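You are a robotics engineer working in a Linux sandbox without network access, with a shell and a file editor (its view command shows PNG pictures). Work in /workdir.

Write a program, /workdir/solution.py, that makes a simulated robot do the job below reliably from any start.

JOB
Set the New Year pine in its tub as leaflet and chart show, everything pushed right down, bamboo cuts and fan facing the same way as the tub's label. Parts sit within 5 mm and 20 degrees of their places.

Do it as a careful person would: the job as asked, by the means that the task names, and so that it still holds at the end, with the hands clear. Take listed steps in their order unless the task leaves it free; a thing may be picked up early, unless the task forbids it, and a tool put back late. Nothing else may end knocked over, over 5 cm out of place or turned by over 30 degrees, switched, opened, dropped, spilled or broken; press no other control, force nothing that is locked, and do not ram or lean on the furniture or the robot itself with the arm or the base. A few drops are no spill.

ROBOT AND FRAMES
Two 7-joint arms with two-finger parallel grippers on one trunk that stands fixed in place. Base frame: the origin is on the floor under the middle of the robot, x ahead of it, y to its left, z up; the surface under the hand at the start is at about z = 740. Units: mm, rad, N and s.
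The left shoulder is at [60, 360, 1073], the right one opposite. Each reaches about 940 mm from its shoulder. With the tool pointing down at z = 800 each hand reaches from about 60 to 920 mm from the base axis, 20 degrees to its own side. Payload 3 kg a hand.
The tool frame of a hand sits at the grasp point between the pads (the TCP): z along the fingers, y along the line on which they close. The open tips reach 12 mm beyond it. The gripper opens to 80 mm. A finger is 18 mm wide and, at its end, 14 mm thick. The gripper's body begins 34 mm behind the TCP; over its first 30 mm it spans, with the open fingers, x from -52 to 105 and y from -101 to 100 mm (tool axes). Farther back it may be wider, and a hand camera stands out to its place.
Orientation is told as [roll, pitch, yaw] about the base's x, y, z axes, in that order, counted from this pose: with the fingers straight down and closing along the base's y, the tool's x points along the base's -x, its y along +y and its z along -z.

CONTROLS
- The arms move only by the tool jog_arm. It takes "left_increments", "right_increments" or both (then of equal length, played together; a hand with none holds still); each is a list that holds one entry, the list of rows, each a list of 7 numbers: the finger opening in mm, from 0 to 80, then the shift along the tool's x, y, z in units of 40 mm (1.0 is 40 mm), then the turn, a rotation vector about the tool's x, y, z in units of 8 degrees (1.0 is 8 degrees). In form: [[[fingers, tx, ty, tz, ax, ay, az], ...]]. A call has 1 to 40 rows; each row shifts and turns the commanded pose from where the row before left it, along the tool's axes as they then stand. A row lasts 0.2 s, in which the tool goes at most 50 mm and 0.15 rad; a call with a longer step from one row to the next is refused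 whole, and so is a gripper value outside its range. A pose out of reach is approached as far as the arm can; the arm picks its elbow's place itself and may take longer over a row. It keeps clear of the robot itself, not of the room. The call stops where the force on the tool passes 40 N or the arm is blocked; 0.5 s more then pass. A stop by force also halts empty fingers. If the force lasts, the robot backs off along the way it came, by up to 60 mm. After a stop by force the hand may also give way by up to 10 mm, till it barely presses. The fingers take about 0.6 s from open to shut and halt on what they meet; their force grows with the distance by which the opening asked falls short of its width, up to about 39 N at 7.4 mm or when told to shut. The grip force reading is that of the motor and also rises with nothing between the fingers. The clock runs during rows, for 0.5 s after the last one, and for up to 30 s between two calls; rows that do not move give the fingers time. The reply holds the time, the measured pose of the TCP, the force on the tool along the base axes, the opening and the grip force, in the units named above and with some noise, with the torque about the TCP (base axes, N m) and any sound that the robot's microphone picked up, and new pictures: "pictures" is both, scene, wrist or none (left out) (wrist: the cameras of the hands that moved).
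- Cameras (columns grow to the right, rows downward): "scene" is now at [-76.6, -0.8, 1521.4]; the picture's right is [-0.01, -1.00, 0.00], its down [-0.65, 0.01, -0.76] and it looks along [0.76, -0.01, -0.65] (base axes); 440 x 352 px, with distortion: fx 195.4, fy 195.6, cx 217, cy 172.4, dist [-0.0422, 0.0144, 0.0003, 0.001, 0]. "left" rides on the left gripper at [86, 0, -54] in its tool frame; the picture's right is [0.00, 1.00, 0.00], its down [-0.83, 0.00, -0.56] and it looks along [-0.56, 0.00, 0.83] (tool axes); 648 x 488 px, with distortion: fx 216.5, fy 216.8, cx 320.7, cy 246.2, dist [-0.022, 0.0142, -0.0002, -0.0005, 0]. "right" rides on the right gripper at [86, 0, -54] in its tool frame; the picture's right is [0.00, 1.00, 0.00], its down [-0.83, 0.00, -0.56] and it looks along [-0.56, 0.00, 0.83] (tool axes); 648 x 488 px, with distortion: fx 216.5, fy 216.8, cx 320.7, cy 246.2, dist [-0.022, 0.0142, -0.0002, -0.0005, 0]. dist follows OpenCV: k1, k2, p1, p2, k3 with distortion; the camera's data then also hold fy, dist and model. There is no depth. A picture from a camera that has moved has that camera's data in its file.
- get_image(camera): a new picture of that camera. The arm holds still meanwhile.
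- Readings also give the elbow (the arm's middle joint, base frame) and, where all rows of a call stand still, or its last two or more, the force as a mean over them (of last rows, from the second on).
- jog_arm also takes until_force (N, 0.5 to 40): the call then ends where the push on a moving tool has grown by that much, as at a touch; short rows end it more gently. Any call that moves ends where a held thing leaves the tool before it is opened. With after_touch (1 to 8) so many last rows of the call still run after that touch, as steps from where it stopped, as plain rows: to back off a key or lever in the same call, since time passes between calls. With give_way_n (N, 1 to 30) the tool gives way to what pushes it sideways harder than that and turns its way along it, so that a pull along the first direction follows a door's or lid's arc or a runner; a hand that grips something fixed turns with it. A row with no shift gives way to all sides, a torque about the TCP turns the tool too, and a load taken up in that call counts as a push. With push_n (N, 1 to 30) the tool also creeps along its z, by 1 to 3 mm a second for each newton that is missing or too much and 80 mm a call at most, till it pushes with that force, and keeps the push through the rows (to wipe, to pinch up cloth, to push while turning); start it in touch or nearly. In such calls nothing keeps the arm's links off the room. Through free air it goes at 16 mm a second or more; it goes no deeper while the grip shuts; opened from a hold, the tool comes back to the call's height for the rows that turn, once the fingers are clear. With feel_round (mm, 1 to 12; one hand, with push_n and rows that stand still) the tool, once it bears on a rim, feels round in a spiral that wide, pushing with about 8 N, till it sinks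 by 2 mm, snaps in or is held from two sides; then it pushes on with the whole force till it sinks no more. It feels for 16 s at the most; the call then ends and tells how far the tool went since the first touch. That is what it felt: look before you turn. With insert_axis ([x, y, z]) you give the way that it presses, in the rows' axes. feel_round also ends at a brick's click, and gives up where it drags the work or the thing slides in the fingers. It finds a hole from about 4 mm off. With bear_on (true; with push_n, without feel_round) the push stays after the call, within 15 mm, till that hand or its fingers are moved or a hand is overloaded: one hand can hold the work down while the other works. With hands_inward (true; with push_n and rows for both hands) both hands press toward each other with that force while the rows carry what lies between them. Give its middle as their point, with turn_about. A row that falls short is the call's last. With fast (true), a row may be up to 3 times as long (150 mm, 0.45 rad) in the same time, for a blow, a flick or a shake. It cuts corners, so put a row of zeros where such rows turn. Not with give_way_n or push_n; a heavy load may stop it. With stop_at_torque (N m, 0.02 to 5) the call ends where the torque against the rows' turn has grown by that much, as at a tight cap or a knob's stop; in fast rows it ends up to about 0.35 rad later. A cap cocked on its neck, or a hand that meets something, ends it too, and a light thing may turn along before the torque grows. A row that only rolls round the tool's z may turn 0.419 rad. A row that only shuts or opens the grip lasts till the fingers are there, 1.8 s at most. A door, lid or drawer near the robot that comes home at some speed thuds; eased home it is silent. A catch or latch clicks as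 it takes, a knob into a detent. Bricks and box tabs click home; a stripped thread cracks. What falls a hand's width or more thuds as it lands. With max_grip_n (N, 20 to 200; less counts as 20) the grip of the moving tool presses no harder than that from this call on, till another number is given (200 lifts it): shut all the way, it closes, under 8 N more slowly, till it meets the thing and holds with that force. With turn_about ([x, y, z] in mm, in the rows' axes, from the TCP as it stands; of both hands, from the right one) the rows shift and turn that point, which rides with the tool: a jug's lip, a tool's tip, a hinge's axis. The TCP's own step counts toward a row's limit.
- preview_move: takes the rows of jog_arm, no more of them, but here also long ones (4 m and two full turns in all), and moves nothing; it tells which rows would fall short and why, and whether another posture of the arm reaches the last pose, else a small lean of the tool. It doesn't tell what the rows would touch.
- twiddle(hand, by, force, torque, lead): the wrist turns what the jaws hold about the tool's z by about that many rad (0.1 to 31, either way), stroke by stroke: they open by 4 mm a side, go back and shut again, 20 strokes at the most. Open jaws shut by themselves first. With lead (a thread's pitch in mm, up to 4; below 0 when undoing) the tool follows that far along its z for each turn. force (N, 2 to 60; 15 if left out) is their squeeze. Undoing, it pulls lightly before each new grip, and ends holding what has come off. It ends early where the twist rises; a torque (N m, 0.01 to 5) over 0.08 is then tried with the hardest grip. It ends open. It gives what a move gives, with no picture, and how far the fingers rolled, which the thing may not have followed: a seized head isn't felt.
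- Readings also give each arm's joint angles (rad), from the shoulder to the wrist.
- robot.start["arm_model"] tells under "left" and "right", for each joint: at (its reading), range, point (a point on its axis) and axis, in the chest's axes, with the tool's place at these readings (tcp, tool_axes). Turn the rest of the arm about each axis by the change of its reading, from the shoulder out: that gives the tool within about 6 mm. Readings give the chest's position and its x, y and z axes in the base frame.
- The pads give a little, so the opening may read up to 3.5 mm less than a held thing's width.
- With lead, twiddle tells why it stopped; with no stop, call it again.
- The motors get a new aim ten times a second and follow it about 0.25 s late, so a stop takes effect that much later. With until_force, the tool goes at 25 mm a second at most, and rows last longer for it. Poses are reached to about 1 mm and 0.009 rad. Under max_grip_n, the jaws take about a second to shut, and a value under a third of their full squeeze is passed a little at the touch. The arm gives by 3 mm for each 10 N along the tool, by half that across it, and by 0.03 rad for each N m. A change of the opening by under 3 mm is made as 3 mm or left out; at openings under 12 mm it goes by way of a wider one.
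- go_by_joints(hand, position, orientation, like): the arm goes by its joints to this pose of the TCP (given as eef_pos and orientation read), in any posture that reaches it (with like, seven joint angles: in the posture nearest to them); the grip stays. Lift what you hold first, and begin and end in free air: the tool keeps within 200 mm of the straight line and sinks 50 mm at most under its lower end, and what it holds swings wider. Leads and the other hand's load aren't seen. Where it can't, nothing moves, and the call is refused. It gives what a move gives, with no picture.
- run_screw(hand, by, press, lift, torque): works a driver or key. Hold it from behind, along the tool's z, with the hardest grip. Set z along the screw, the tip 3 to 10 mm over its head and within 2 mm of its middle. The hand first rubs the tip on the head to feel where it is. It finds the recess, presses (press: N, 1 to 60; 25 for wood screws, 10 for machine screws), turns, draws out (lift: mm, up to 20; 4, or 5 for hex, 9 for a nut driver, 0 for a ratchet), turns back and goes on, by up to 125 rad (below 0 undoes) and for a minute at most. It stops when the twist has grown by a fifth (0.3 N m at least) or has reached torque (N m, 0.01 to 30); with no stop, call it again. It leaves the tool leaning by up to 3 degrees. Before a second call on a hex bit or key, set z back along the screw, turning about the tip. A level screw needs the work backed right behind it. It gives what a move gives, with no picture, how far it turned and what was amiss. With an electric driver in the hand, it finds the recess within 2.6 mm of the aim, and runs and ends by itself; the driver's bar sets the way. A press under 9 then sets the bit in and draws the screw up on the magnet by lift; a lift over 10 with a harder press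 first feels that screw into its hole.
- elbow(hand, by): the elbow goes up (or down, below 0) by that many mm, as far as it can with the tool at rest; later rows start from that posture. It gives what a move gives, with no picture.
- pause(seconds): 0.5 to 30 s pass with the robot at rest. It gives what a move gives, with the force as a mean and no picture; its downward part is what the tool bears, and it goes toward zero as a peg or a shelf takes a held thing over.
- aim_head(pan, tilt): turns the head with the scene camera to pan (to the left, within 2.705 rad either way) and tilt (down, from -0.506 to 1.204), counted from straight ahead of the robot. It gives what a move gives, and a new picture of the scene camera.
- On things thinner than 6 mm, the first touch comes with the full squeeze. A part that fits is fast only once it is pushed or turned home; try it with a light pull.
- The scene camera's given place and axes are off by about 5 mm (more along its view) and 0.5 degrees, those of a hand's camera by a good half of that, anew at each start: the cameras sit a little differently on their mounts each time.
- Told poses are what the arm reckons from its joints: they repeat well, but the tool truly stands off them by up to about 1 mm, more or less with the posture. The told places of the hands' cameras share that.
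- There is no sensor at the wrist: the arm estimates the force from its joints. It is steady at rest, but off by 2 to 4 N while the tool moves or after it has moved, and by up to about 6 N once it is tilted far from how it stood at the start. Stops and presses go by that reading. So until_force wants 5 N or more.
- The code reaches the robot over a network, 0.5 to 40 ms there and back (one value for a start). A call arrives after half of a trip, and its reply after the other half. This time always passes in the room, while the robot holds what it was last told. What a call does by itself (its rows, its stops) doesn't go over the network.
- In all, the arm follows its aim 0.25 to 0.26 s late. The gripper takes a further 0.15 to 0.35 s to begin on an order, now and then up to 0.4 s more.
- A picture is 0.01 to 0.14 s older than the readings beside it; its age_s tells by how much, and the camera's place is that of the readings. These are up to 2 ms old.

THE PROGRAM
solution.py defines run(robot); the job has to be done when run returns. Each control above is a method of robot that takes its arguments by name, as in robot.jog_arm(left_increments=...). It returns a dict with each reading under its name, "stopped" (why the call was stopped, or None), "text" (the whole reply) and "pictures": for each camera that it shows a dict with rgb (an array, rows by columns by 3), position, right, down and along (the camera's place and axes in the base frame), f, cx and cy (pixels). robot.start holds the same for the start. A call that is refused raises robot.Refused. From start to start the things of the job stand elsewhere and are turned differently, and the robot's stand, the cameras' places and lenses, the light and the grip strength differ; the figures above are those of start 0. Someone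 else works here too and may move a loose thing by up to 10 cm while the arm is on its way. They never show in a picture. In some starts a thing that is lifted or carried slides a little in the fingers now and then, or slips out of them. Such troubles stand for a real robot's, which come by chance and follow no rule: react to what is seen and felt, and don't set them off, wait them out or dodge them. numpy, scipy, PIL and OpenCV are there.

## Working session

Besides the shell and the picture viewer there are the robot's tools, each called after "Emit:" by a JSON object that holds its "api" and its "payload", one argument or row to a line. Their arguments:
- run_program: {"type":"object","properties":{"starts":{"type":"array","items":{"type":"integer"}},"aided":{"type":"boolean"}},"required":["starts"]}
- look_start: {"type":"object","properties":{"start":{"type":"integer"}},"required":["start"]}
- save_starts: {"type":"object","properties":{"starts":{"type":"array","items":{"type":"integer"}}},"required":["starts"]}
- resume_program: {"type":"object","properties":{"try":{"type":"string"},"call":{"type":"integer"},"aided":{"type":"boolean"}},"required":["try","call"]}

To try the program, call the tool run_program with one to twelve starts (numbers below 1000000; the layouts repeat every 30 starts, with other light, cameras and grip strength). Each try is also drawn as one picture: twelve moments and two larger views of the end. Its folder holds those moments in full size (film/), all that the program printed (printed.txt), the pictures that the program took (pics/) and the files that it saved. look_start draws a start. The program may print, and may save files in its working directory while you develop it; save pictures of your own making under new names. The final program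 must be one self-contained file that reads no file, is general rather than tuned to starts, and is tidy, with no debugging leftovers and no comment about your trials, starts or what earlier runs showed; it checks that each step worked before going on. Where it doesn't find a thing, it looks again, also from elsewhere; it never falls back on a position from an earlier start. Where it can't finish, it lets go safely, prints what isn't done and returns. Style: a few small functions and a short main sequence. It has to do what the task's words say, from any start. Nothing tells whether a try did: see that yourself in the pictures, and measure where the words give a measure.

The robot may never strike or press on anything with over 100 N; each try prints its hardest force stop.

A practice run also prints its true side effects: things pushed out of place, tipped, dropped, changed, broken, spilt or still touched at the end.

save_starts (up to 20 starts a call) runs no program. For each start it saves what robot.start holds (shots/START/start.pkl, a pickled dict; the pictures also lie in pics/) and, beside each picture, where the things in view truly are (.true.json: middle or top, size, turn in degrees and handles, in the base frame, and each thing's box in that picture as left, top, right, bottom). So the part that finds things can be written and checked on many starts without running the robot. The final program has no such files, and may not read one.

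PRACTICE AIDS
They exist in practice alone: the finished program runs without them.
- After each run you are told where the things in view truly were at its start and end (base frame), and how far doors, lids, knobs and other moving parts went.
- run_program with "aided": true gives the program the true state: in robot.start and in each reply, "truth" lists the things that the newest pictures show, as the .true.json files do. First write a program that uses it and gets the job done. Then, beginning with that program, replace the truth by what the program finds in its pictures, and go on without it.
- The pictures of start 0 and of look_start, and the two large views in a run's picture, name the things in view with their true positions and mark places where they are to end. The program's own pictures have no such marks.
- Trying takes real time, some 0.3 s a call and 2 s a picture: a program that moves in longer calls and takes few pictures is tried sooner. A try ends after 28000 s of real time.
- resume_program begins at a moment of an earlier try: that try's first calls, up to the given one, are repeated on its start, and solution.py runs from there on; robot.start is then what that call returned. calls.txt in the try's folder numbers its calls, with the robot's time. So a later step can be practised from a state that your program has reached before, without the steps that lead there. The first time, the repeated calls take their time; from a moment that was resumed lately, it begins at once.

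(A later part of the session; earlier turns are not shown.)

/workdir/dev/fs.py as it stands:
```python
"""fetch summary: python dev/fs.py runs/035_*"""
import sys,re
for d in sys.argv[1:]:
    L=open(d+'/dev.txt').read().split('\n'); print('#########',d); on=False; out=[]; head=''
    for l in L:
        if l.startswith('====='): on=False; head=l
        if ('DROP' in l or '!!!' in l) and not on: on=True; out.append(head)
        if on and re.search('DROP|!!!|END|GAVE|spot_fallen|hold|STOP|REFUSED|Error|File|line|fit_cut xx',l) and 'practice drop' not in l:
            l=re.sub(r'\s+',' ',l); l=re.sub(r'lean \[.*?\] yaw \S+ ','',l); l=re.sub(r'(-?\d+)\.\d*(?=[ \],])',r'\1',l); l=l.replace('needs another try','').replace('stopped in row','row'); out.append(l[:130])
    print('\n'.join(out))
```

```bash
cd /workdir && sed -n 450,900p dev/core.py
```

```text
        return View(self.robot.get_image(camera=self.side)['pictures'][self.side], self.pose @ self.mount)

    def look(self, *way):
        """A view from the end of the way, once the arm has come to rest."""
        self.jog(self.steps(way, 40) + [np.zeros(6)] * 5)
        return self.view()

    def grip(self, opening):
        self.opening, self.held = min(opening, 80), None
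        self.jog([np.zeros(6)])

    def twist(self, tool):
        """How far the wrist is from the middle of its range at this pose with the fingers down."""
        return wrapped(bearing(tool[:3, 1]) - bearing(tool[:3, 3] - self.shoulder) - 90 + 45 * self.sign)

    def swing(self, pose):
        """Go to a pose with the fingers down, turning the way round that the wrist has room for."""
        middle = tool_at((self.pose + pose)[:3, 3] / 2, 0, 90)
        self.move(middle @ upright((0, 0, 0), self.twist(middle) - (self.twist(self.pose) + self.twist(pose)) / 2), pose)

    def room(self, tool, width, posts):
        """The arm's room at this pose with the fingers down, among posts given as x, y, top and radius."""
        arm = (tool[:3, 3] - self.shoulder) * [1, 1, 0]
        fingers = [(0, side * (width / 2 + 15), -12, 13) for side in (-1, 1)]
        wrist = [(*tool[:3, 3] - back * unit(arm) + up * UP, 64) for back, up in ((88, 156), (180, 196))]
        discs = np.array([(*placed(tool, (x, y, -z)), radius) for x, y, z, radius in HAND_PLAN + fingers] + wrist)[:, None]
        gaps = np.maximum(norm((discs - posts)[..., :2], axis=-1) - (discs + posts)[..., 3], (discs - posts)[..., 2])
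        return min(gaps.min(), 800 - norm(arm)) if abs(self.twist(tool)) < 145 else 0

    def camera_at(self, position, yaw, dip):
        return tool_at(position, yaw, dip) @ frame(-self.mount[:3, 3])

    def carrying(self, *way):
        """The tool's poses that put the held part at these."""
        return [pose @ inv(self.held) for pose in way]

    def park(self, posture=ELBOW_UP):
        """Wait high and to the side, and undo any twist that the arm has gathered."""
        pose = tool_at((470, 330 * self.sign, 1170), -15 * self.sign, 55)
        self.move(frame((*pose[:2, 3] - self.pose[:2, 3], 0)) @ raised(self.pose, 1120))
        position, angles = pose[:3, 3].tolist(), Rotation.from_matrix((pose @ FINGERS_DOWN)[:3, :3]).as_euler('xyz').tolist()
        for _ in range(2):
            with suppress(self.robot.Refused):
                return self.read(self.robot.go_by_joints(hand=self.side, position=position, orientation=angles, like=posture))
            self.move(pose)

    def survey(self, y, height, attempt):
        """Three views of the table about that y; each attempt takes them from other places."""
        x, y, z = 450 - 20 * (attempt % 3), y + 12 * (attempt % 2), height + 30 * (attempt % 3)
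        return [self.look(self.camera_at((x, y + shift, z), -shift / 8, 60)) for shift in self.sign * np.array([100, 0, -100])]

    def overlook(self, ys, height):
        """Views from above those ys on the hand's own side, by turns from nearer and farther."""
        return [self.look(self.camera_at((490 + 100 * (k % 2), y * self.sign, height), 0, 90)) for k, y in enumerate(ys)]

    def close_in(self, grasp, width):
        """Bring the open fingers round a standing part of that width."""
        self.opening = width + 24
        self.move(backed(grasp, 70, 90), backed(grasp, 45, 45))
        self.reach(grasp, pace=20)

    def hold(self, pose, width):
        """Close the fingers on the part at this pose."""
        self.grip(0)
        if abs(self.gap - width) > 7:
            raise Setback('the fingers did not close on it')
        self.held = inv(self.pose) @ pose

    def pull_out(self, part, pose, depth):
        """Grip the part that stands at this pose and draw it out of its hole. Tells how far it slid in the fingers."""
        level = (inv(pose) @ self.pose)[2, 3]
        heights = np.arange(max(level - 110, 40), min(level + 25, part.length - 3))
        before = grain(self.view(), part, pose, heights)
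        self.hold(pose, part.width)
        self.move(*self.carrying(pose @ frame((0, 0, depth + 8))), pace=15)
        view = self.view()
        slide = max(range(-5, 40), key=lambda slide: before @ grain(view, part, self.pose @ self.held, heights - slide))
        self.held = self.held @ frame(-slide * UP)
        return slide

    def take_across(self, part, pose, posts, lowest, tilt):
        """Grip the lying part from above, as squarely and as near its middle as there is room, tilted about its axis."""
        level = lying(pose[:3, 3] - 4 * UP, unit(pose[:3, 2] * [1, 1, 0])) @ tool_at((0, 0, 0), tilt, 0)
        grasps = []
        for height, flip, skew in product(range(12, part.length - (55 if part in BAMBOOS else 10), 6), (0, 180), (0, -20, 20)):
            width = part.width if height > part.length - 85 else 2 * part.bands[0][3]
            square = raised(frame(height * pose[:3, 2]) @ level @ upright((0, 0, 0), flip), lowest)
            room = self.room(square @ upright((0, 0, 0), skew), width + abs(skew) / 3, posts)
            if room > 2:
                grasps.append((min(room, 20) - abs(height - 0.6 * part.length) / 15 - abs(skew) / 2, height, skew, width, square))
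        while grasps:
            _, height, skew, width, square = max(grasps, key=lambda grasp: grasp[0])
            tool, self.opening = square @ upright((0, 0, 0), skew), width + 16 + abs(skew) / 3
            self.swing(raised(tool, self.pose[2, 3]))
            self.reach(tool @ frame((0, 0, -120)), pace=25)
            self.feel(tool, pace=4, force=8)
            if norm((self.pose - tool)[:3, 3]) < 6:
                return self.hold(tool @ inv(square) @ pose, width)  # the closing fingers turn it square
            self.move(raised(tool, 1120), pace=25)
            grasps = [grasp for grasp in grasps if abs(grasp[1] - height) > 15]
        raise Setback('there is no room to grip it where it lies')

    def lay_down(self, pose, lowest):
        """Lay the held part at that pose, over the top of everything if the way is long."""
        tool, = self.carrying(pose)
        height = 1120 if norm((tool - self.pose)[:3, 3]) > 80 else tool[2, 3] + 25
        self.move(frame(25 * UP) @ self.pose, pace=10)
        self.move(raised(self.pose, height))
        self.swing(raised(tool, height))
        self.reach(frame(25 * UP) @ tool, pace=30)
        self.feel(raised(frame(-15 * UP) @ tool, lowest), pace=3, force=6)
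        self.move(frame(1.5 * UP) @ self.pose)
        self.grip(self.gap + 16)
        self.move(self.pose @ frame((0, 0, -60)), pace=15)

    def height_over(self, seat):
        return (inv(seat) @ self.pose @ self.held)[2, 3]

    def push_down(self, seat):
        """Push the held part down the hole that it is in, and tell whether it met the seat."""
        return any(self.feel(frame((0, 0, -self.height_over(seat) - 14)) @ self.pose, pace=4, force=force)
                   and self.height_over(seat) < leeway for force, leeway in ((8, 3), (16, 10)))

    def insert(self, seat, depth):
        """Feel the held part into the hole over that seat and push it down. Tells whether it met the seat."""
        def at(height, nudge=(0, 0)):
            return seat @ frame((*nudge, depth + height)) @ inv(self.held)

        self.move(at(20), pace=25)
        if self.feel(at(7), pace=4, force=8):
            return False
        for nudge in ((0, 0), (1.5, 0), (-1.5, 0), (0, 1.5), (0, -1.5)):
            self.reach(at(7, nudge), pace=10)
            self.feel(at(5, nudge), at(-14, nudge), pace=1.2, force=6)
            if self.height_over(seat) < depth - 8 and self.push_down(seat):
                return True
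            self.move(frame((0, 0, depth + 7 - self.height_over(seat))) @ self.pose, pace=10)
        return False

    def draw_back(self):
        self.move(backed(self.pose, 0, 15), backed(self.pose, 70, 55), pace=25)

    def let_go(self, width):
        """Open the fingers and draw them off along themselves, then back and up."""
        self.grip(width + 16)
        clear = self.pose @ frame((0, 0, -60))
        self.move(clear, pace=20)
        self.move(raised(backed(clear, 70, 30), 1060))


# ---------------------------------------------------------------- the job

class Job:
    def __init__(self, robot):
        self.hands = {side: Hand(robot, side) for side in ('left', 'right')}
        self.to_do, self.tub, self.planted, self.origin = list(STEPS), None, {}, None

    def hands_for(self, step):
        """The hand that does the step, and the other one."""
        return sorted(self.hands.values(), key=lambda hand: hand.side != step.side)

    def seat(self, hole, yaw=0):
        return self.tub @ upright((*HOLES[hole][:2], -HOLE_DEPTH), yaw)

    def presence(self, views, parts):
        """How well the views show these parts standing in their holes."""
        return np.mean([resemblance(views, parts[hole], self.seat(hole)[None, :3, 3], in_tub=True) for hole in parts])

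    def calibrate(self):
        """Find the tub, learn from it how each camera sits on its hand, and make the two arms agree on its place."""
        hands = self.hands.values()
        for hand in hands:
            hand.move(raised(hand.pose, 1120))
            hand.park()
        for attempt in range(TRIES):
            middle = spot_tub([hand.look() for hand in hands], TABLE + TUB_HEIGHT, {})[:3, 3]
            tubs, remounts, shares = zip(*(self.circle_tub(hand, middle + 8 * attempt * UP) for hand in hands))
            if np.min(shares) > 0.7 and norm((tubs[0] - tubs[1])[:3, 3]) < 8:
                self.tub = tubs[0]
                for hand, tub, remount in zip(hands, tubs, remounts):
                    hand.mount, hand.bias = hand.mount @ remount, (self.tub - tub)[:3, 3]
                    hand.pose = frame(hand.bias) @ hand.pose
                return
        raise Setback('the tub was not found')

    def circle_tub(self, hand, middle):
        views = [hand.look(hand.camera_at(placed(upright(middle, yaw * hand.sign), (-back, 0, up)), yaw * hand.sign, dip))
                 for yaw, dip, back, up in ((-50, 55, 130, 175), (-25, 88, 110, 190), (30, 55, 130, 175), (0, 45, 200, 130))]
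        hand.move(raised(hand.pose, 1100))
        hand.park()
        guess = spot_tub(views, TABLE + TUB_HEIGHT, {})
        return fit_tub(views, guess, HOLES, (20, 20, 10, 10), (10, 5, 2.5, 2), doubt=1)

    def refind_tub(self, step, attempt):
        hand, other = self.hands_for(step)
        hand.park(step.posture)
        views = other.survey(0, 1100, attempt)
        other.park()
        self.tub = spot_tub(views, self.tub[2, 3], self.planted)

    def find(self, step, attempt):
        """The rough pose of the step's part, and the depth to which it is sunk. Later attempts also search the middle."""
        hand = self.hands[step.side]
        if step.source:
            if attempt:
                self.refind_tub(step, attempt)
            return self.seat(step.source), HOLE_DEPTH
        spots = [spot_part(hand.survey(y, TABLE + step.part.length + 165, attempt), step.part, self.tub, y)
                 for y in ((40 * hand.sign, 280 * hand.sign) if attempt > 1 else (280 * hand.sign,))]
        score, foot = max(spots, key=lambda spot: spot[0])
        hand.move(raised(hand.pose, 1080))
        if score < 0.32:
            raise Missing('it was not found')
        return upright(foot, 0), HOLDER_DEPTH

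    def inspect(self, step, attempt, pose, depth):
        """The pose of the step's part, from two views close by."""
        hand, part, grasp = self.hands[step.side], step.part, grasp_of(step)
        hand.move(raised(backed(pose @ grasp, 90, 90), 1060))
        views = [hand.look(backed(pose @ grasp, 70, 90, side * (55 - 4 * attempt))) for side in (-1, 1)]
        pose, shares = fit_shaft(views, part, pose, (depth + 6, part.shaft), depth, (8, 8, 0.01, 1, 1))
        if shares.min() < 0.4:
            raise Missing('it is not where it was seen')
        if part in BAMBOOS and part is not max(BAMBOOS, key=lambda kind: resemblance(views, kind, pose[None, :3, 3])[0]):
            raise Missing('what stands there is another bamboo')
        if part in BAMBOOS:
            return pose @ upright((0, 0, 0), fit_cut(views, part, pose, 60, 14)[1])
        return fit_leaf(views, pose) if part is FAN else pose

    def pick(self, step, attempt):
        hand = self.hands[step.side]
        pose, depth = self.find(step, attempt)
        if step.posture is not ELBOW_UP:
            hand.park(step.posture)
        pose = self.inspect(step, attempt, pose, depth)
        self.origin = pose, depth
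        hand.close_in(pose @ grasp_of(step), step.part.width)
        if hand.pull_out(step.part, pose, depth) > 9:
            if hand.push_down(pose):
                hand.grip(step.part.width + 24)
            raise Setback('it slid in the fingers')

    def posts(self):
        """What stands on the table: x, y, top and radius of the tub, and of the parts in it and in their holders."""
        feet = [(part, self.seat(hole)[:3, 3]) for hole, part in self.planted.items()]
        for hand in self.hands.values():
            views = hand.survey(280 * hand.sign, 1150, 0)
            hand.park()
            for part in (step.part for step in self.to_do[1:] if step.side == hand.side and not step.source):
                _, foot = spot_part(views, part, self.tub, 280 * hand.sign)
                feet += [(part, foot + (0, y, 0)) for y in ((-26, 0, 26) if part is FAN else (0,))]
        return np.array([(*self.tub[:3, 3], TUB_RADIUS + 8)] + [(*foot + part.length * UP, part.width / 2) for part, foot in feet])

    def lay_out(self, step):
        """Lay a fallen part in the table's free corner, roll a bamboo to suit the grasp, and tell its pose there."""
        hand, part, table = self.hands[step.side], step.part, self.tub[2, 3] - TUB_HEIGHT
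        top = upright((CORNER[0], CORNER[1] * hand.sign, table + part.width / 2), CORNER_BEARING * hand.sign)
        goal = lying(placed(top, (-part.length, 0, 0)), top[:3, 0])
        posts, views = self.posts(), hand.overlook((-110, 0, 110, 220, 330, 440), 1185)
        for _ in range(2 * TRIES):
            pose = spot_fallen(views, part, self.tub)
            pose = fit_ends(views, part, pose) if part in BAMBOOS else pose
            near = norm((pose - goal)[:3, 3]) < 50 and pose[:3, 2] @ goal[:3, 2] > 0.95
            if near:
                pose, _ = fit_shaft(views, part, pose, (0, part.shaft), part.length / 2, (6, 4, 6, 4, 3))
            roll = wrapped(fit_cut(views, part, pose, 180, 14)[1] + step.pick) if part in BAMBOOS else 0
            if near and abs(roll) < 8:
                return pose @ upright((0, 0, 0), roll - step.pick)
            tilt = np.clip(roll / 2, -15, 15) * near
            lowest = table + 15 + abs(tilt) / 2  # keeps the finger tips off the table
            hand.take_across(part, pose, posts, lowest, tilt)
            hand.lay_down(goal @ upright((0, 0, 0), -2 * tilt), lowest)
            hand.swing(hand.camera_at((560, 480 * hand.sign, 1020), 0, 90))
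            views = hand.overlook((540, 500, 440, 400), 1020)
        raise Setback('it could not be laid out')

    def fetch(self, step):
        """Take up a fallen part by its top, and tell the step as it stands with that grasp."""
        hand, pose = self.hands[step.side], self.lay_out(step)
        step = step._replace(dip=min(step.dip, 50 + np.degrees(pose[2, 2])))
        grasp = lying(pose[:3, 3], pose[:3, 2]) @ grasp_of(step._replace(pick=0))
        over = tool_at(grasp[:3, 3] + 220 * UP, bearing(pose[:3, 2]), 90)
        hand.opening = step.part.width + 24
        hand.swing(over)
        hand.reach(frame(40 * UP) @ grasp, pace=25)
        hand.feel(grasp, pace=3, force=7)
        hand.hold(pose, step.part.width)
        hand.move(frame(40 * UP) @ hand.pose, pace=15)
        hand.move(raised(over, 1120), tool_at((520, 400 * hand.sign, 1180), 0, 65))
        return step

    def measure(self, step, attempt):
        """Hold the part over the table's front, where both cameras see its foot, and measure how it sits in the fingers."""
        (hand, other), part = self.hands_for(step), step.part
        spot = np.array([545, 150 * hand.sign, TABLE + 30])
        lean = frame(turn=(0, 60 - step.dip, 0)) @ upright((0, 0, 0), -step.pick)  # spares the wrist, so near the body
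        high, over = raised(hand.pose @ hand.held, CARRY_HEIGHT), frame(spot + 125 * UP) @ lean
        view = hand.look(*hand.carrying(high, raised(over, CARRY_HEIGHT), frame(spot) @ lean))
        yaw = (70 - 6 * attempt) * hand.sign
        side_view = other.look(other.camera_at(placed(upright(spot, yaw), (-260, 0, 170)), yaw, 55))
        other.park()
        fits = [fit_shaft([view, side_view], part, hand.pose @ hand.held @ frame(-slide * UP), (0, min(part.shaft - 20, 80)),
                          part.length - step.below, (1, 1, 4, 1.5, 1.5)) for slide in (0, 12, 24)]
        pose, shares = max(fits, key=lambda fit: fit[1] @ (1, 3))  # the side view tells best where the part ends
        if shares.mean() > 0.55:
            hand.held = inv(hand.pose) @ pose
        hand.move(*hand.carrying(over))
        return shares.mean() > 0.55

    def aim(self, step):
        """Bring the part up to its hole, and tell whether the camera finds the hole near where it is expected."""
        hand, seat = self.hands[step.side], self.seat(step.hole, step.place - step.pick)
        ready = backed(frame(HOLE_DEPTH * UP) @ seat @ inv(hand.held), 70, 60, step.aside)
        view = hand.look(drawn_in(ready, 560), ready)
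        tub, _, _ = fit_tub([view], self.tub, [hole for hole in HOLES if hole not in self.planted], (2, 2, 0.01, 0.3), (8, 4, 2))
        tub, _, (share,) = fit_tub([view], tub, [step.hole], (2, 2, 0.01, 0.01), (2.5, 2))
        if share > 0.75:
            self.tub = tub
        return share > 0.75

    def deliver(self, step):
        """Put the held part on the bottom of its hole. Someone may have moved the tub meanwhile."""
        hand, other = self.hands_for(step)
        for attempt in range(TRIES):
            if not self.measure(step, attempt):
                continue
            if step.part in BAMBOOS and (inv(hand.held) - grasp_of(step))[2, 3] > 15:
                raise Setback('the fingers have slid up to its cut, where it may turn')
            if attempt or self.planted and self.presence([other.look()], self.planted) < 0.3:
                self.refind_tub(step, attempt)
            if self.aim(step):
                if hand.insert(self.seat(step.hole, step.place - step.pick), HOLE_DEPTH):
                    return
                hand.draw_back()
        raise Setback('it did not go into its hole')

    def check(self, step):
        """Tell how well the part shows in its hole, and turn a bamboo there till its cut faces the label's way."""
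        hand, part, seat = self.hands[step.side], step.part, self.seat(step.hole)
        grasp = grasp_of(step._replace(pick=step.place))
        hand.move(raised(backed(seat @ grasp, 90, 90), 1060))
        for _ in range(TRIES):
            views = [hand.look(backed(seat @ grasp, 75, 90, side)) for side in (-35, 35)]
            score, yaw, _ = fit_cut(views, part, seat, 90, 7) if part in BAMBOOS else (self.presence(views, {step.hole: part}), 0, 0)
            if score < 0.3 or abs(yaw) < 12:
                hand.park()
                return score
            start, end = (seat @ upright((0, 0, 0), np.clip(turn / 2, -10, 10)) for turn in (yaw, -yaw))
            hand.close_in(start @ grasp, part.width)
            hand.hold(start, part.width)
            hand.move(end @ grasp, pace=15)
            hand.let_go(part.width)
        raise Setback('its cut does not face the right way')

    def take(self, step, attempt):
        """Take the part from where it stands or lies, and tell the step as it stands with that grasp."""
        try:
            self.pick(step, attempt)
        except Missing:
            if not attempt or step.part is FAN:
                raise
            return self.fetch(step)
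        return step

    def plant(self, step, attempt):
        if attempt and self.check(step) > 0.28:  # it may have dropped into its hole
            return
        self.deliver(self.take(step, attempt))
        self.hands[step.side].let_go(step.part.width)
        if self.check(step) < 0.12:
            raise Setback('it does not stand in its hole')

    def put_back(self, step):
        """Put the held part into the hole that it came from."""
        hand, (seat, depth) = self.hands[step.side], self.origin
        hand.move(*hand.carrying(raised(hand.pose @ hand.held, CARRY_HEIGHT)))
        hand.park(step.posture)
        for attempt in range(TRIES):
            if self.measure(step, attempt):
                hand.move(*hand.carrying(drawn_in(raised(seat, CARRY_HEIGHT), 560), raised(seat, CARRY_HEIGHT)))
                if hand.insert(seat, depth):
                    return

    def recover(self, step):
        """Free the hand and clear both hands."""
        hand, other = self.hands_for(step)
        for _ in range(2):
            with suppress(Setback):
                if hand.held is not None:
                    self.put_back(step)
                break
        hand.let_go(step.part.width + 8)
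        hand.park(step.posture)
        other.park()

    def carry_out(self, step):
        for attempt in range(TRIES):
            try:
                self.plant(step, attempt)
                self.planted[step.hole] = step.part
                return self.planted.pop(step.source, None)
            except Setback as setback:
                print(f'The {step.part.name} needs another try: {setback}.')
                self.recover(step)
                if isinstance(setback, OutOfReach):
                    step = step._replace(posture=ELBOW_UP if step.posture is ELBOW_OUT else ELBOW_OUT)
        raise Setback(f'no try with the {step.part.name} worked')


def run(robot):
    job = Job(robot)
    try:
        job.calibrate()
        while job.to_do:
            job.carry_out(job.to_do[0])
            del job.to_do[0]
    except (Setback, robot.Refused) as reason:
        print(f'Stopped: {reason}. Not planted: {", ".join(dict.fromkeys(step.part.name for step in job.to_do))}.')
    else:
        print('The New Year pine is set up.')
```

Emit:
{"api": "run_program", "payload": {
  "starts": [214,215,216,217,218,219],
  "aided": true
}}

```text
start 214: the program ran to its end; ended at 1467 s after 925 calls; force stops 0; side effects: kd tall was dropped, not set down; kd short was dropped, not set down; picture: runs/038_start214/film.png
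truly, at the start (base frame, mm): straw tub middle [757.0, 32.0, 790.0], turned -80.0 degrees; tall bamboo middle [770.0, 360.0, 898.0], turned -90.0 degrees; medium bamboo middle [770.0, 200.0, 873.0], turned -90.0 degrees; short bamboo middle [770.0, 280.0, 850.0], turned -90.0 degrees; pine sprig middle [772.0, -198.0, 851.0], turned -90.0 degrees; pine sprig middle [770.0, -358.0, 851.0], turned -90.0 degrees; gold fan middle [629.0, 220.0, 815.0], turned -90.0 degrees; plum blossom sprig middle [770.0, -280.0, 839.0], turned -90.0 degrees; red berry sprig middle [630.0, -220.0, 829.0], turned -90.0 degrees; purple rosette middle [630.0, -320.0, 796.0], turned -90.0 degrees
truly, at the end (base frame, mm): straw tub middle [757.0, 32.0, 790.0], turned -80.0 degrees; tall bamboo middle [802.0, 39.0, 940.0], turned -80.0 degrees; medium bamboo middle [765.0, 52.0, 915.0], turned -80.0 degrees; short bamboo middle [772.0, 16.0, 892.0], turned -74.0 degrees; pine sprig middle [788.0, -23.0, 892.0], turned -70.0 degrees; pine sprig middle [766.0, 92.0, 892.0], turned -121.0 degrees; gold fan middle [742.0, 30.0, 857.0], turned -80.0 degrees; plum blossom sprig middle [721.0, 78.0, 882.0], turned -80.0 degrees; red berry sprig middle [739.0, -24.0, 871.0], turned -71.0 degrees; purple rosette middle [576.0, -36.0, 755.0], turned -30.0 degrees

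start 215: the program ran to its end; ended at 1567 s after 988 calls; force stops 0; side effects: none; picture: runs/038_start215/film.png
truly, at the start (base frame, mm): straw tub middle [701.0, 27.0, 790.0], turned -56.0 degrees; tall bamboo middle [770.0, 360.0, 898.0], turned -90.0 degrees; medium bamboo middle [770.0, 200.0, 873.0], turned -90.0 degrees; short bamboo middle [770.0, 280.0, 850.0], turned -90.0 degrees; pine sprig middle [772.0, -199.0, 851.0], turned -90.0 degrees; pine sprig middle [770.0, -358.0, 851.0], turned -90.0 degrees; gold fan middle [629.0, 220.0, 815.0], turned -90.0 degrees; plum blossom sprig middle [770.0, -280.0, 839.0], turned -90.0 degrees; red berry sprig middle [630.0, -220.0, 829.0], turned -90.0 degrees; purple rosette middle [630.0, -320.0, 796.0], turned -90.0 degrees
truly, at the end (base frame, mm): straw tub middle [701.0, 27.0, 790.0], turned -56.0 degrees; tall bamboo middle [739.0, 52.0, 940.0], turned -55.0 degrees; medium bamboo middle [700.0, 50.0, 915.0], turned -49.0 degrees; short bamboo middle [721.0, 19.0, 892.0], turned -49.0 degrees; pine sprig middle [749.0, -15.0, 893.0], turned -46.0 degrees; pine sprig middle [684.0, 86.0, 892.0], turned 141.0 degrees; gold fan middle [687.0, 18.0, 857.0], turned -58.0 degrees; plum blossom sprig middle [648.0, 54.0, 881.0], turned -51.0 degrees; red berry sprig middle [707.0, -32.0, 871.0], turned -49.0 degrees; purple rosette middle [727.0, -115.0, 788.0], turned 156.0 degrees

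start 216: the program ran to its end; ended at 1407 s after 918 calls; force stops 0; side effects: none; picture: runs/038_start216/film.png
truly, at the start (base frame, mm): straw tub middle [724.0, -18.0, 790.0], turned -59.0 degrees; tall bamboo middle [770.0, 360.0, 898.0], turned -90.0 degrees; medium bamboo middle [770.0, 200.0, 873.0], turned -90.0 degrees; short bamboo middle [770.0, 280.0, 850.0], turned -90.0 degrees; pine sprig middle [772.0, -199.0, 851.0], turned -90.0 degrees; pine sprig middle [770.0, -358.0, 851.0], turned -90.0 degrees; gold fan middle [629.0, 220.0, 815.0], turned -90.0 degrees; plum blossom sprig middle [770.0, -280.0, 839.0], turned -90.0 degrees; red berry sprig middle [630.0, -220.0, 829.0], turned -90.0 degrees; purple rosette middle [630.0, -320.0, 796.0], turned -90.0 degrees
truly, at the end (base frame, mm): straw tub middle [724.0, -18.0, 790.0], turned -59.0 degrees; tall bamboo middle [763.0, 6.0, 940.0], turned -58.0 degrees; medium bamboo middle [873.0, 253.0, 755.0], turned 161.0 degrees; short bamboo middle [744.0, -28.0, 892.0], turned -57.0 degrees; pine sprig middle [770.0, -58.0, 892.0], turned -50.0 degrees; pine sprig middle [711.0, 42.0, 892.0], turned 48.0 degrees; gold fan middle [711.0, -25.0, 857.0], turned -60.0 degrees; plum blossom sprig middle [673.0, 13.0, 881.0], turned -63.0 degrees; red berry sprig middle [725.0, -75.0, 872.0], turned -51.0 degrees; purple rosette middle [675.0, -46.0, 838.0], turned -67.0 degrees

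start 217: the program ran to its end; ended at 1518 s after 989 calls; force stops 0; side effects: kd pine2 on the floor; picture: runs/038_start217/film.png
truly, at the start (base frame, mm): straw tub middle [695.0, -21.0, 790.0], turned -98.0 degrees; tall bamboo middle [770.0, 360.0, 898.0], turned -90.0 degrees; medium bamboo middle [770.0, 200.0, 873.0], turned -90.0 degrees; short bamboo middle [770.0, 280.0, 850.0], turned -90.0 degrees; pine sprig middle [772.0, -199.0, 851.0], turned -90.0 degrees; pine sprig middle [770.0, -358.0, 851.0], turned -90.0 degrees; gold fan middle [629.0, 220.0, 815.0], turned -90.0 degrees; plum blossom sprig middle [770.0, -280.0, 839.0], turned -90.0 degrees; red berry sprig middle [630.0, -220.0, 829.0], turned -90.0 degrees; purple rosette middle [630.0, -320.0, 796.0], turned -90.0 degrees
truly, at the end (base frame, mm): straw tub middle [695.0, -21.0, 790.0], turned -98.0 degrees; tall bamboo middle [740.0, -27.0, 940.0], turned -100.0 degrees; medium bamboo middle [709.0, -4.0, 915.0], turned -102.0 degrees; short bamboo middle [703.0, -42.0, 892.0], turned -97.0 degrees; pine sprig middle [705.0, -85.0, 893.0], turned -88.0 degrees; pine sprig middle [1007.0, -109.0, 20.0], turned -87.0 degrees; gold fan middle [678.0, -18.0, 857.0], turned -98.0 degrees; plum blossom sprig middle [672.0, 34.0, 882.0], turned -122.0 degrees; red berry sprig middle [659.0, -70.0, 871.0], turned -90.0 degrees; purple rosette middle [639.0, -13.0, 838.0], turned -126.0 degrees

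start 218: the program ran to its end; ended at 990 s after 664 calls; force stops 0; side effects: kd pine1 on the floor; picture: runs/038_start218/film.png
truly, at the start (base frame, mm): straw tub middle [736.0, -19.0, 790.0], turned -123.0 degrees; tall bamboo middle [770.0, 360.0, 898.0], turned -90.0 degrees; medium bamboo middle [770.0, 200.0, 873.0], turned -90.0 degrees; short bamboo middle [770.0, 280.0, 850.0], turned -90.0 degrees; pine sprig middle [772.0, -199.0, 851.0], turned -90.0 degrees; pine sprig middle [770.0, -358.0, 851.0], turned -90.0 degrees; gold fan middle [629.0, 220.0, 815.0], turned -90.0 degrees; plum blossom sprig middle [770.0, -280.0, 839.0], turned -90.0 degrees; red berry sprig middle [630.0, -220.0, 829.0], turned -90.0 degrees; purple rosette middle [630.0, -320.0, 796.0], turned -90.0 degrees
truly, at the end (base frame, mm): straw tub middle [736.0, -19.0, 790.0], turned -123.0 degrees; tall bamboo middle [775.0, -43.0, 940.0], turned -123.0 degrees; medium bamboo middle [755.0, -9.0, 915.0], turned -119.0 degrees; short bamboo middle [735.0, -40.0, 892.0], turned -124.0 degrees; pine sprig middle [722.0, -78.0, 893.0], turned -113.0 degrees; gold fan middle [724.0, -10.0, 857.0], turned -123.0 degrees; plum blossom sprig middle [769.0, -277.0, 840.0], turned -90.0 degrees; red berry sprig middle [683.0, -48.0, 871.0], turned 106.0 degrees; purple rosette middle [688.0, 11.0, 838.0], turned -132.0 degrees

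start 219: the program ran to its end; ended at 1595 s after 1026 calls; force stops 0; side effects: kd cabbage on the floor; picture: runs/038_start219/film.png
truly, at the start (base frame, mm): straw tub middle [768.0, -19.0, 790.0], turned -60.0 degrees; tall bamboo middle [770.0, 360.0, 898.0], turned -90.0 degrees; medium bamboo middle [770.0, 200.0, 873.0], turned -90.0 degrees; short bamboo middle [770.0, 280.0, 850.0], turned -90.0 degrees; pine sprig middle [772.0, -198.0, 851.0], turned -90.0 degrees; pine sprig middle [770.0, -358.0, 851.0], turned -90.0 degrees; gold fan middle [629.0, 220.0, 815.0], turned -90.0 degrees; plum blossom sprig middle [770.0, -280.0, 839.0], turned -90.0 degrees; red berry sprig middle [630.0, -220.0, 829.0], turned -90.0 degrees; purple rosette middle [630.0, -320.0, 796.0], turned -90.0 degrees
truly, at the end (base frame, mm): straw tub middle [768.0, -19.0, 790.0], turned -60.0 degrees; tall bamboo middle [807.0, 4.0, 940.0], turned -63.0 degrees; medium bamboo middle [769.0, 3.0, 915.0], turned -55.0 degrees; short bamboo middle [696.0, 476.0, 755.0], turned -11.0 degrees; pine sprig middle [816.0, -58.0, 893.0], turned -51.0 degrees; pine sprig middle [756.0, 45.0, 893.0], turned -63.0 degrees; gold fan middle [753.0, -26.0, 857.0], turned -60.0 degrees; plum blossom sprig middle [720.0, 14.0, 882.0], turned -54.0 degrees; red berry sprig middle [769.0, -78.0, 871.0], turned -179.0 degrees
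```

```bash
cd /workdir; python dev/fs.py runs/038_* | cut -c1-220
```

```text
######### runs/038_start214
===== 0 tall bamboo left 53.5
 DROP at [ 555 150 1052 ]
 81 hold at [539 152 995] gap 29 on part [ -2 1 247] 
 END [-0 -0 0 ] tilt 0 yaw 0 [790, 1090] tub [757, 32] 10.0
===== 1 short bamboo left 157.7
 DROP at [571 150 951]
 180 spot_fallen foot [561 151 762] | mid-true [-15 1 4] tilt 90 yaw -2 score 0 (2.9s)
 184 hold at [587 149 757] gap 28 on part [ 3 -0 10] 
!!! The short bamboo : it slipped out of the fingers.
 245 spot_fallen foot [559 151 761] | mid-true [-16 1 5] tilt 90 yaw -3 score 0 (2.8s)
 249 hold at [589 149 757] gap 28 on part [ 4 -0 11] 
 266 spot_fallen foot [634 534 761] | mid-true [-15 -54 5] tilt 90 yaw 78 score 0 (1.9s)
 270 hold at [639 537 756] gap 29 on part [ -3 0 150] 
 END [-0 0 -0 ] tilt 0 yaw 6 [790, 995] tub [757, 32] 10.0
===== 5 pine sprig left 658.2
 DROP at [583 149 949]
 503 spot_fallen foot [468 149 759] | mid-true [9 1 0] tilt 90 yaw -2 score 0 (2.7s)
!!! The pine sprig : the fingers did not close on it.
 582 spot_fallen foot [473 140 759] | mid-true [ 6 -0 -0] tilt 90 yaw 2 score 0 (2.5s)
 594 hold at [539 142 755] gap 11 on part [ 4 0 65] 
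 611 spot_fallen foot [609 387 755] | mid-true [-0 -2 -0 ] tilt 90 yaw 78 score 0 (1.7s)
 615 hold at [645 570 759] gap 38 on part [ -3 1 183] 
 END [-1 -0 0 ] tilt 0 yaw -41 [790, 995] tub [757, 32] 10.0
===== 7 purple rosette right 1118.2
 DROP at [618 -43 986]
 767 spot_fallen foot [561 -82 745] | mid-true [ 0 -2 -0] tilt 76 yaw 62 score 0 (2.2s)
!!! The purple rosette : the fingers did not close on it.
 826 spot_fallen foot [560 -83 746] | mid-true [-0 -2 -2] tilt 77 yaw 61 score 0 (2.5s)
!!! The purple rosette : the fingers did not close on it.
 GAVE UP [([576, -36, 755], 77, -30.0)]
===== 9 plum blossom sprig right 1402.5
!!! The New Year pine is set up.
######### runs/038_start215
===== 1 short bamboo left 116.8
 DROP at [571 149 918 ]
 147 spot_fallen foot [599 127 759] | mid-true [36 6 5] tilt 90 yaw 188 score 0 (3.1s)
 151 hold at [577 122 754] gap 28 on part [ 4 -1 11] 
 168 spot_fallen foot [636 533 758] | mid-true [-14 -52 7] tilt 90 yaw 258 score 0 (1.9s)
 172 hold at [633 508 761] gap 28 on part [ -8 0 120] 
 189 spot_fallen foot [632 532 761] | mid-true [-14 -54 6] tilt 90 yaw 259 score 0 (2.1s)
 193 hold at [631 506 761] gap 29 on part [-10 0 119] 
 210 spot_fallen foot [631 532 760] | mid-true [-15 -53 7] tilt 90 yaw 78 score 0 (1.9s)
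 214 hold at [630 506 762] gap 28 on part [-10 0 119] 
 231 spot_fallen foot [633 532 760] | mid-true [-15 -54 7] tilt 90 yaw 78 score 0 (1.9s)
 235 hold at [630 508 762] gap 28 on part [-11 1 121] 
 252 spot_fallen foot [630 532 760] | mid-true [-15 -54 6] tilt 90 yaw 79 score 0 (2.0s)
 256 hold at [630 507 759] gap 28 on part [ -8 -0 120] 
 273 spot_fallen foot [630 532 762] | mid-true [-15 -53 8] tilt 90 yaw 78 score 0 (2.2s)
 277 hold at [637 538 755] gap 29 on part [ -4 0 151] 
 END [-0 0 -0 ] tilt 0 yaw 7 [790, 995] tub [701, 27] 34.0
===== 2 medium bamboo left 508.1
 DROP at [570 150 968]
 373 spot_fallen foot [800 141 754] | mid-true [-10 2 3] tilt 90 yaw -2 score 0 (3.0s)
 377 hold at [574 149 757] gap 29 on part [ 4 0 11] 
 394 spot_fallen foot [635 540 762] | mid-true [-14 -47 8] tilt 90 yaw 77 score 0 (1.8s)
 398 hold at [642 542 755] gap 29 on part [ -4 1 200] 
 END [-0 0 0 ] tilt 0 yaw 7 [790, 1040] tub [701, 27] 34.0
===== 5 pine sprig left 833.5
 DROP at [583 150 948]
 587 spot_fallen foot [459 150 757] | mid-true [ 5 -1 -1] tilt 90 yaw 168 score 0 (2.9s)
!!! The pine sprig : the fingers did not close on it.
 654 spot_fallen foot [462 139 756] | mid-true [ 6 -0 -0 ] tilt 90 yaw 173 score 0 (2.7s)
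 666 hold at [534 131 754] gap 11 on part [ 3 0 72] 
 683 spot_fallen foot [609 385 754] | mid-true [-1 -4 -1] tilt 90 yaw 259 score 0 (1.8s)
 687 hold at [645 570 758 ] gap 38 on part [ -3 0 183] 
 END [-0 -1 -0 ] tilt 0 yaw 197 [790, 995] tub [701, 27] 34.0
===== 7 purple rosette right 1251.4
 DROP at [628 -83 985]
!!! The purple rosette : it was not found.
!!! The purple rosette : it was not found.
 GAVE UP [([727, -115, 788], 180, 156.0)]
===== 9 plum blossom sprig right 1502.9
!!! The New Year pine is set up.
######### runs/038_start216
===== 0 tall bamboo left 55.2
!!! The tall bamboo : it slid in the fingers.
 82 hold at [764 360 996] gap 29 on part [ -2 0 248 ] 
 END [-0 0 0 ] tilt 0 yaw 1 [790, 1090] tub [724, -18] 31.0
===== 1 short bamboo left 161.7
 DROP at [ 571 150 1043]
 187 spot_fallen foot [593 136 761] | mid-true [14 0 5] tilt 90 yaw -3 score 0 (2.9s)
 191 hold at [652 132 757 ] gap 28 on part [ 4 -0 72] 
 208 spot_fallen foot [635 532 763] | mid-true [-16 -55 9] tilt 90 yaw 78 score 0 (1.9s)
 212 hold at [632 508 762] gap 28 on part [ -8 0 120] 
 229 spot_fallen foot [633 533 761] | mid-true [-15 -54 9] tilt 90 yaw 79 score 0 (2.0s)
 233 hold at [632 506 759] gap 28 on part [ -5 -0 119] 
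 250 spot_fallen foot [632 533 765] | mid-true [-15 -55 9] tilt 90 yaw 78 score 0 (2.0s)
 254 hold at [639 539 757] gap 28 on part [ -4 0 151] 
 END [ 0 -0 -0 ] tilt 0 yaw 2 [790, 995] tub [724, -18] 31.0
===== 2 medium bamboo left 454.4
!!! The medium bamboo : it slipped out of the fingers.
 329 hold at [766 199 948] gap 29 on part [ -3 0 200] 
 DROP at [ 667 173 1134]
 387 spot_fallen foot [896 330 762] | mid-true [-17 -40 6] tilt 90 yaw 251 score 0 (3.0s)
!!! The medium bamboo : there is no room to grip it where it lies.
 GAVE UP [([873, 253, 755], 90, 161.0)]
===== 5 pine sprig left 726.1
 DROP at [ 626 35 1084]
 564 spot_fallen foot [495 16 758] | mid-true [1 4 0] tilt 90 yaw 234 score 0 (2.8s)
 568 hold at [569 126 756] gap 39 on part [ 4 1 132] 
 572 STOP row 13 (left hand): the held thing left the tool; the commanded pose is now the [-1, -1, 16]
!!! The pine sprig : it slipped out of the fingers.
 631 spot_fallen foot [607 372 757] | mid-true [0 3 0] tilt 90 yaw 258 score 0 (2.8s)
 635 hold at [644 548 761] gap 38 on part [ -2 0 182] 
 END [ 0 -0 -0 ] tilt 0 yaw 107 [790, 995] tub [724, -18] 31.0
===== 9 plum blossom sprig right 1219.2
 DROP at [ 570 -148 927]
 865 spot_fallen foot [ 551 -152 757] | mid-true [5 1 4] tilt 90 yaw 2 score 0 (2.3s)
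 869 hold at [ 604 -149 756] gap 10 on part [ 4 -0 53] 
 886 spot_fallen foot [ 614 -404 750] | mid-true [-1 1 8] tilt 90 yaw -79 score 0 (1.6s)
 890 hold at [ 644 -562 759] gap 33 on part [ -1 -0 160] 
 END [-0 0 -0 ] tilt 0 yaw -4 [790, 973] tub [724, -18] 31.0
!!! The New Year pine is set up.
######### runs/038_start217
===== 1 short bamboo left 129.5
 DROP at [ 571 150 1044 ]
 159 spot_fallen foot [555 149 764 ] | mid-true [-17 1 6 ] tilt 90 yaw -1 score 0 (3.1s)
 163 hold at [586 148 759] gap 28 on part [ 3 -1 11] 
 180 spot_fallen foot [634 535 763] | mid-true [-14 -54 7 ] tilt 90 yaw 78 score 0 (1.9s)
 184 hold at [633 508 757] gap 28 on part [ -5 0 120] 
 201 spot_fallen foot [632 535 761] | mid-true [-14 -52 7] tilt 90 yaw 78 score 0 (2.0s)
 205 hold at [631 507 757] gap 28 on part [ -5 0 118] 
 222 spot_fallen foot [631 533 764] | mid-true [-14 -54 4] tilt 90 yaw 78 score 0 (1.8s)
 226 hold at [630 506 758] gap 28 on part [ -5 -0 120] 
 243 spot_fallen foot [637 533 760 ] | mid-true [-15 -52 7] tilt 90 yaw 78 score 0 (2.2s)
 247 hold at [635 505 757] gap 28 on part [ -4 0 119] 
 264 spot_fallen foot [630 533 763] | mid-true [-14 -55 6] tilt 90 yaw 78 score 0 (2.0s)
 268 hold at [631 509 758] gap 28 on part [ -7 -0 120] 
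 285 spot_fallen foot [638 531 762] | mid-true [-15 -53 8] tilt 90 yaw 77 score 0 (1.9s)
 289 hold at [636 504 757] gap 28 on part [ -4 0 119] 
 306 spot_fallen foot [625 535 761] | mid-true [-15 -53 7] tilt 90 yaw 78 score 0 (1.9s)
 310 hold at [631 538 754] gap 29 on part [ -4 0 151] 
 339 hold at [700 -39 941] gap 29 on part [ -3 1 151] 
 END [-1 -1 -0 ] tilt 0 yaw 1 [790, 995] tub [695, -21] -8.0
===== 2 medium bamboo left 586.2
!!! The medium bamboo : it slid in the fingers.
 399 hold at [765 200 947] gap 29 on part [ -3 1 199] 
 END [-0 0 0 ] tilt 0 yaw -4 [790, 1040] tub [695, -21] -8.0
===== 4 pine sprig right 756.2
 DROP at [ 574 -149 1075]
!!! The pine sprig : it was not found.
!!! The pine sprig : it was not found.
 GAVE UP [([705, -85, 893], 2, -88.0), ([1007, -109, 20], 90, -87.0)]
===== 6 gold fan left 937.9
!!! The gold fan : it slipped out of the fingers.
 658 hold at [621 221 822] gap 11 on part [-5 1 74] 
 END [-1 0 0 ] tilt 1 yaw 0 [790, 924] tub [695, -21] -8.0
===== 7 purple rosette right 1058.2
 DROP at [ 543 -150 857]
 735 hold at [ 542 -150 835] gap 46 on part [-2 -0 86] 
 END [-0 0 -0 ] tilt 0 yaw -28 [790, 887] tub [695, -21] -8.0
===== 9 plum blossom sprig right 1236.2
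 DROP at [ 570 -149 929]
 875 spot_fallen foot [ 509 -148 757] | mid-true [3 2 4] tilt 90 yaw -1 score 0 (2.5s)
 879 hold at [ 568 -149 756] gap 10 on part [ 4 -1 59] 
 896 spot_fallen foot [ 613 -404 756] | mid-true [-2 2 7] tilt 90 yaw -75 score 0 (1.7s)
 900 hold at [ 654 -562 757] gap 33 on part [ -1 0 160] 
 902 STOP row 10 (right hand): the held thing left the tool; the commanded pose is now th [-1, -1, -0]
!!! The plum blossom sprig : it slipped out of the fingers.
 957 spot_fallen foot [ 596 -400 759] | mid-true [ 2 -4 0] tilt 90 yaw -72 score 0 (2.8s)
 961 hold at [ 645 -550 755] gap 34 on part [ -3 -0 160] 
 END [-2 -0 0 ] tilt 2 yaw -24 [789, 974] tub [695, -21] -8.0
!!! The New Year pine is set up.
######### runs/038_start218
===== 2 medium bamboo left 187.3
 DROP at [ 627 76 1101]
 176 hold at [560 84 948] gap 28 on part [ -1 0 200] 
 END [-1 1 0 ] tilt 0 yaw 4 [790, 1040] tub [736, -19] -33.0
===== 3 pine sprig right 312.9
 DROP at [ 636 -63 1082]
 262 hold at [ 766 -358 931] gap 38 on part [ -2 -1 182] 
 END [0 2 0 ] tilt 1 yaw 10 [790, 996] tub [736, -19] -33.0
===== 4 pine sprig right 438.1
!!! The pine sprig : it was not found.
!!! The pine sprig : it was not found.
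!!! The pine sprig : it was not found.
 GAVE UP [([-26, -334, 20], 90, -67.0), ([721, -77, 893], 1, -113.0)]
===== 8 red berry sprig right 744.2
 DROP at [ 606 -81 1042]
 578 spot_fallen foot [ 466 -145 746] | mid-true [ 8 -2 1] tilt 74 yaw 177 score 0 (2.8s)
 582 hold at [ 556 -170 754] gap 35 on part [-1 -0 94] 
 599 spot_fallen foot [ 612 -431 764] | mid-true [-0 -5 0] tilt 92 yaw 106 score 0 (2.1s)
 603 hold at [ 652 -561 757] gap 33 on part [ -1 0 141] 
 END [-1 -0 -0 ] tilt 0 yaw 229 [790, 953] tub [736, -19] -33.0
===== 9 plum blossom sprig right 948.6
 DROP at [ 669 -215 1094]
 END [ 28 -316 -41 ] tilt 2 yaw 33 [747, 932] tub [736, -19] -33.0
!!! The New Year pine is set up.
######### runs/038_start219
===== 0 tall bamboo left 52.8
!!! The tall bamboo : it slid in the fingers.
 82 hold at [766 363 995] gap 29 on part [ -3 0 248] 
 END [-0 0 0 ] tilt 0 yaw -3 [790, 1090] tub [768, -19] 30.0
===== 1 short bamboo left 158.9
 DROP at [573 150 919]
 181 spot_fallen foot [546 149 760] | mid-true [-22 1 5] tilt 90 yaw -2 score 0 (3.0s)
 185 hold at [672 145 756 ] gap 28 on part [ 4 0 101] 
 188 STOP row 12 (left hand): the held thing left the tool; the commanded pose is now the [2, 0, 1]
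!!! The short bamboo : it slipped out of the fingers.
 248 spot_fallen foot [737 589 760] | mid-true [-11 -47 8] tilt 90 yaw 78 score 0 (2.8s)
 252 hold at [727 552 757] gap 28 on part [ 4 1 120] 
 256 STOP row 11 (left hand): the held thing left the tool; the commanded pose is now the [0, 0, -0]
!!! The short bamboo : it slipped out of the fingers.
 GAVE UP [([696, 476, 755], 90, -11.0)]
===== 2 medium bamboo left 404.6
 DROP at [568 148 969]
 331 spot_fallen foot [827 81 758] | mid-true [-9 2 4] tilt 90 yaw 175 score 0 (3.2s)
 335 hold at [657 93 755] gap 28 on part [ 4 -1 67] 
 352 spot_fallen foot [603 387 763] | mid-true [ 4 44 7] tilt 90 yaw 258 score 0 (1.9s)
 356 hold at [631 492 761] gap 28 on part [-10 -0 150] 
 373 spot_fallen foot [599 357 758 ] | mid-true [-1 15 7] tilt 90 yaw 259 score 0 (2.2s)
 377 hold at [630 491 761] gap 28 on part [-10 -0 149 ] 
 394 spot_fallen foot [601 388 762] | mid-true [ 4 44 8] tilt 90 yaw 258 score 0 (1.9s)
 398 hold at [630 493 761] gap 28 on part [-10 -0 150] 
 415 spot_fallen foot [597 359 760] | mid-true [-1 16 7] tilt 90 yaw 258 score 0 (1.6s)
 419 hold at [630 492 761] gap 28 on part [ -8 -0 149] 
 436 spot_fallen foot [597 359 759] | mid-true [-1 16 7] tilt 90 yaw 78 score 0 (1.8s)
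 440 hold at [629 492 761] gap 28 on part [-10 1 150] 
 457 spot_fallen foot [632 539 760] | mid-true [-14 -48 8] tilt 90 yaw 79 score 0 (1.9s)
 461 hold at [628 492 761] gap 28 on part [-10 0 150 ] 
 478 spot_fallen foot [633 540 760] | mid-true [-14 -47 6] tilt 90 yaw 78 score 0 (1.7s)
 482 hold at [639 541 754] gap 28 on part [ -2 1 199] 
 END [-0 -0 0 ] tilt 0 yaw 5 [790, 1040] tub [768, -19] 30.0
===== 4 pine sprig right 900.0
 DROP at [ 694 -278 1118]
 603 hold at [ 770 -354 930] gap 38 on part [ -3 -0 183] 
 END [-1 0 -0] tilt 0 yaw 29 [790, 995] tub [768, -19] 30.0
===== 7 purple rosette right 1136.9
 DROP at [ 542 -149 982]
!!! The purple rosette : it was not found.
!!! The purple rosette : it was not found.
 GAVE UP [([-47, 228, 15], 77, 43.0)]
===== 8 red berry sprig right 1316.4
 DROP at [ 556 -158 1039]
 929 spot_fallen foot [472 212 761] | mid-true [ 7 -1 -0] tilt 92 yaw 160 score 0 (2.7s)
 933 hold at [563 182 753] gap 35 on part [ 4 0 95] 
 950 spot_fallen foot [ 614 -419 769] | mid-true [ 1 -6 -0] tilt 92 yaw 99 score 0 (1.7s)
 954 hold at [ 643 -549 756] gap 33 on part [ -1 0 140] 
 END [-0 0 -0 ] tilt 0 yaw -119 [790, 953] tub [768, -19] 30.0
===== 9 plum blossom sprig right 1530.2
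!!! The New Year pine is set up.
```

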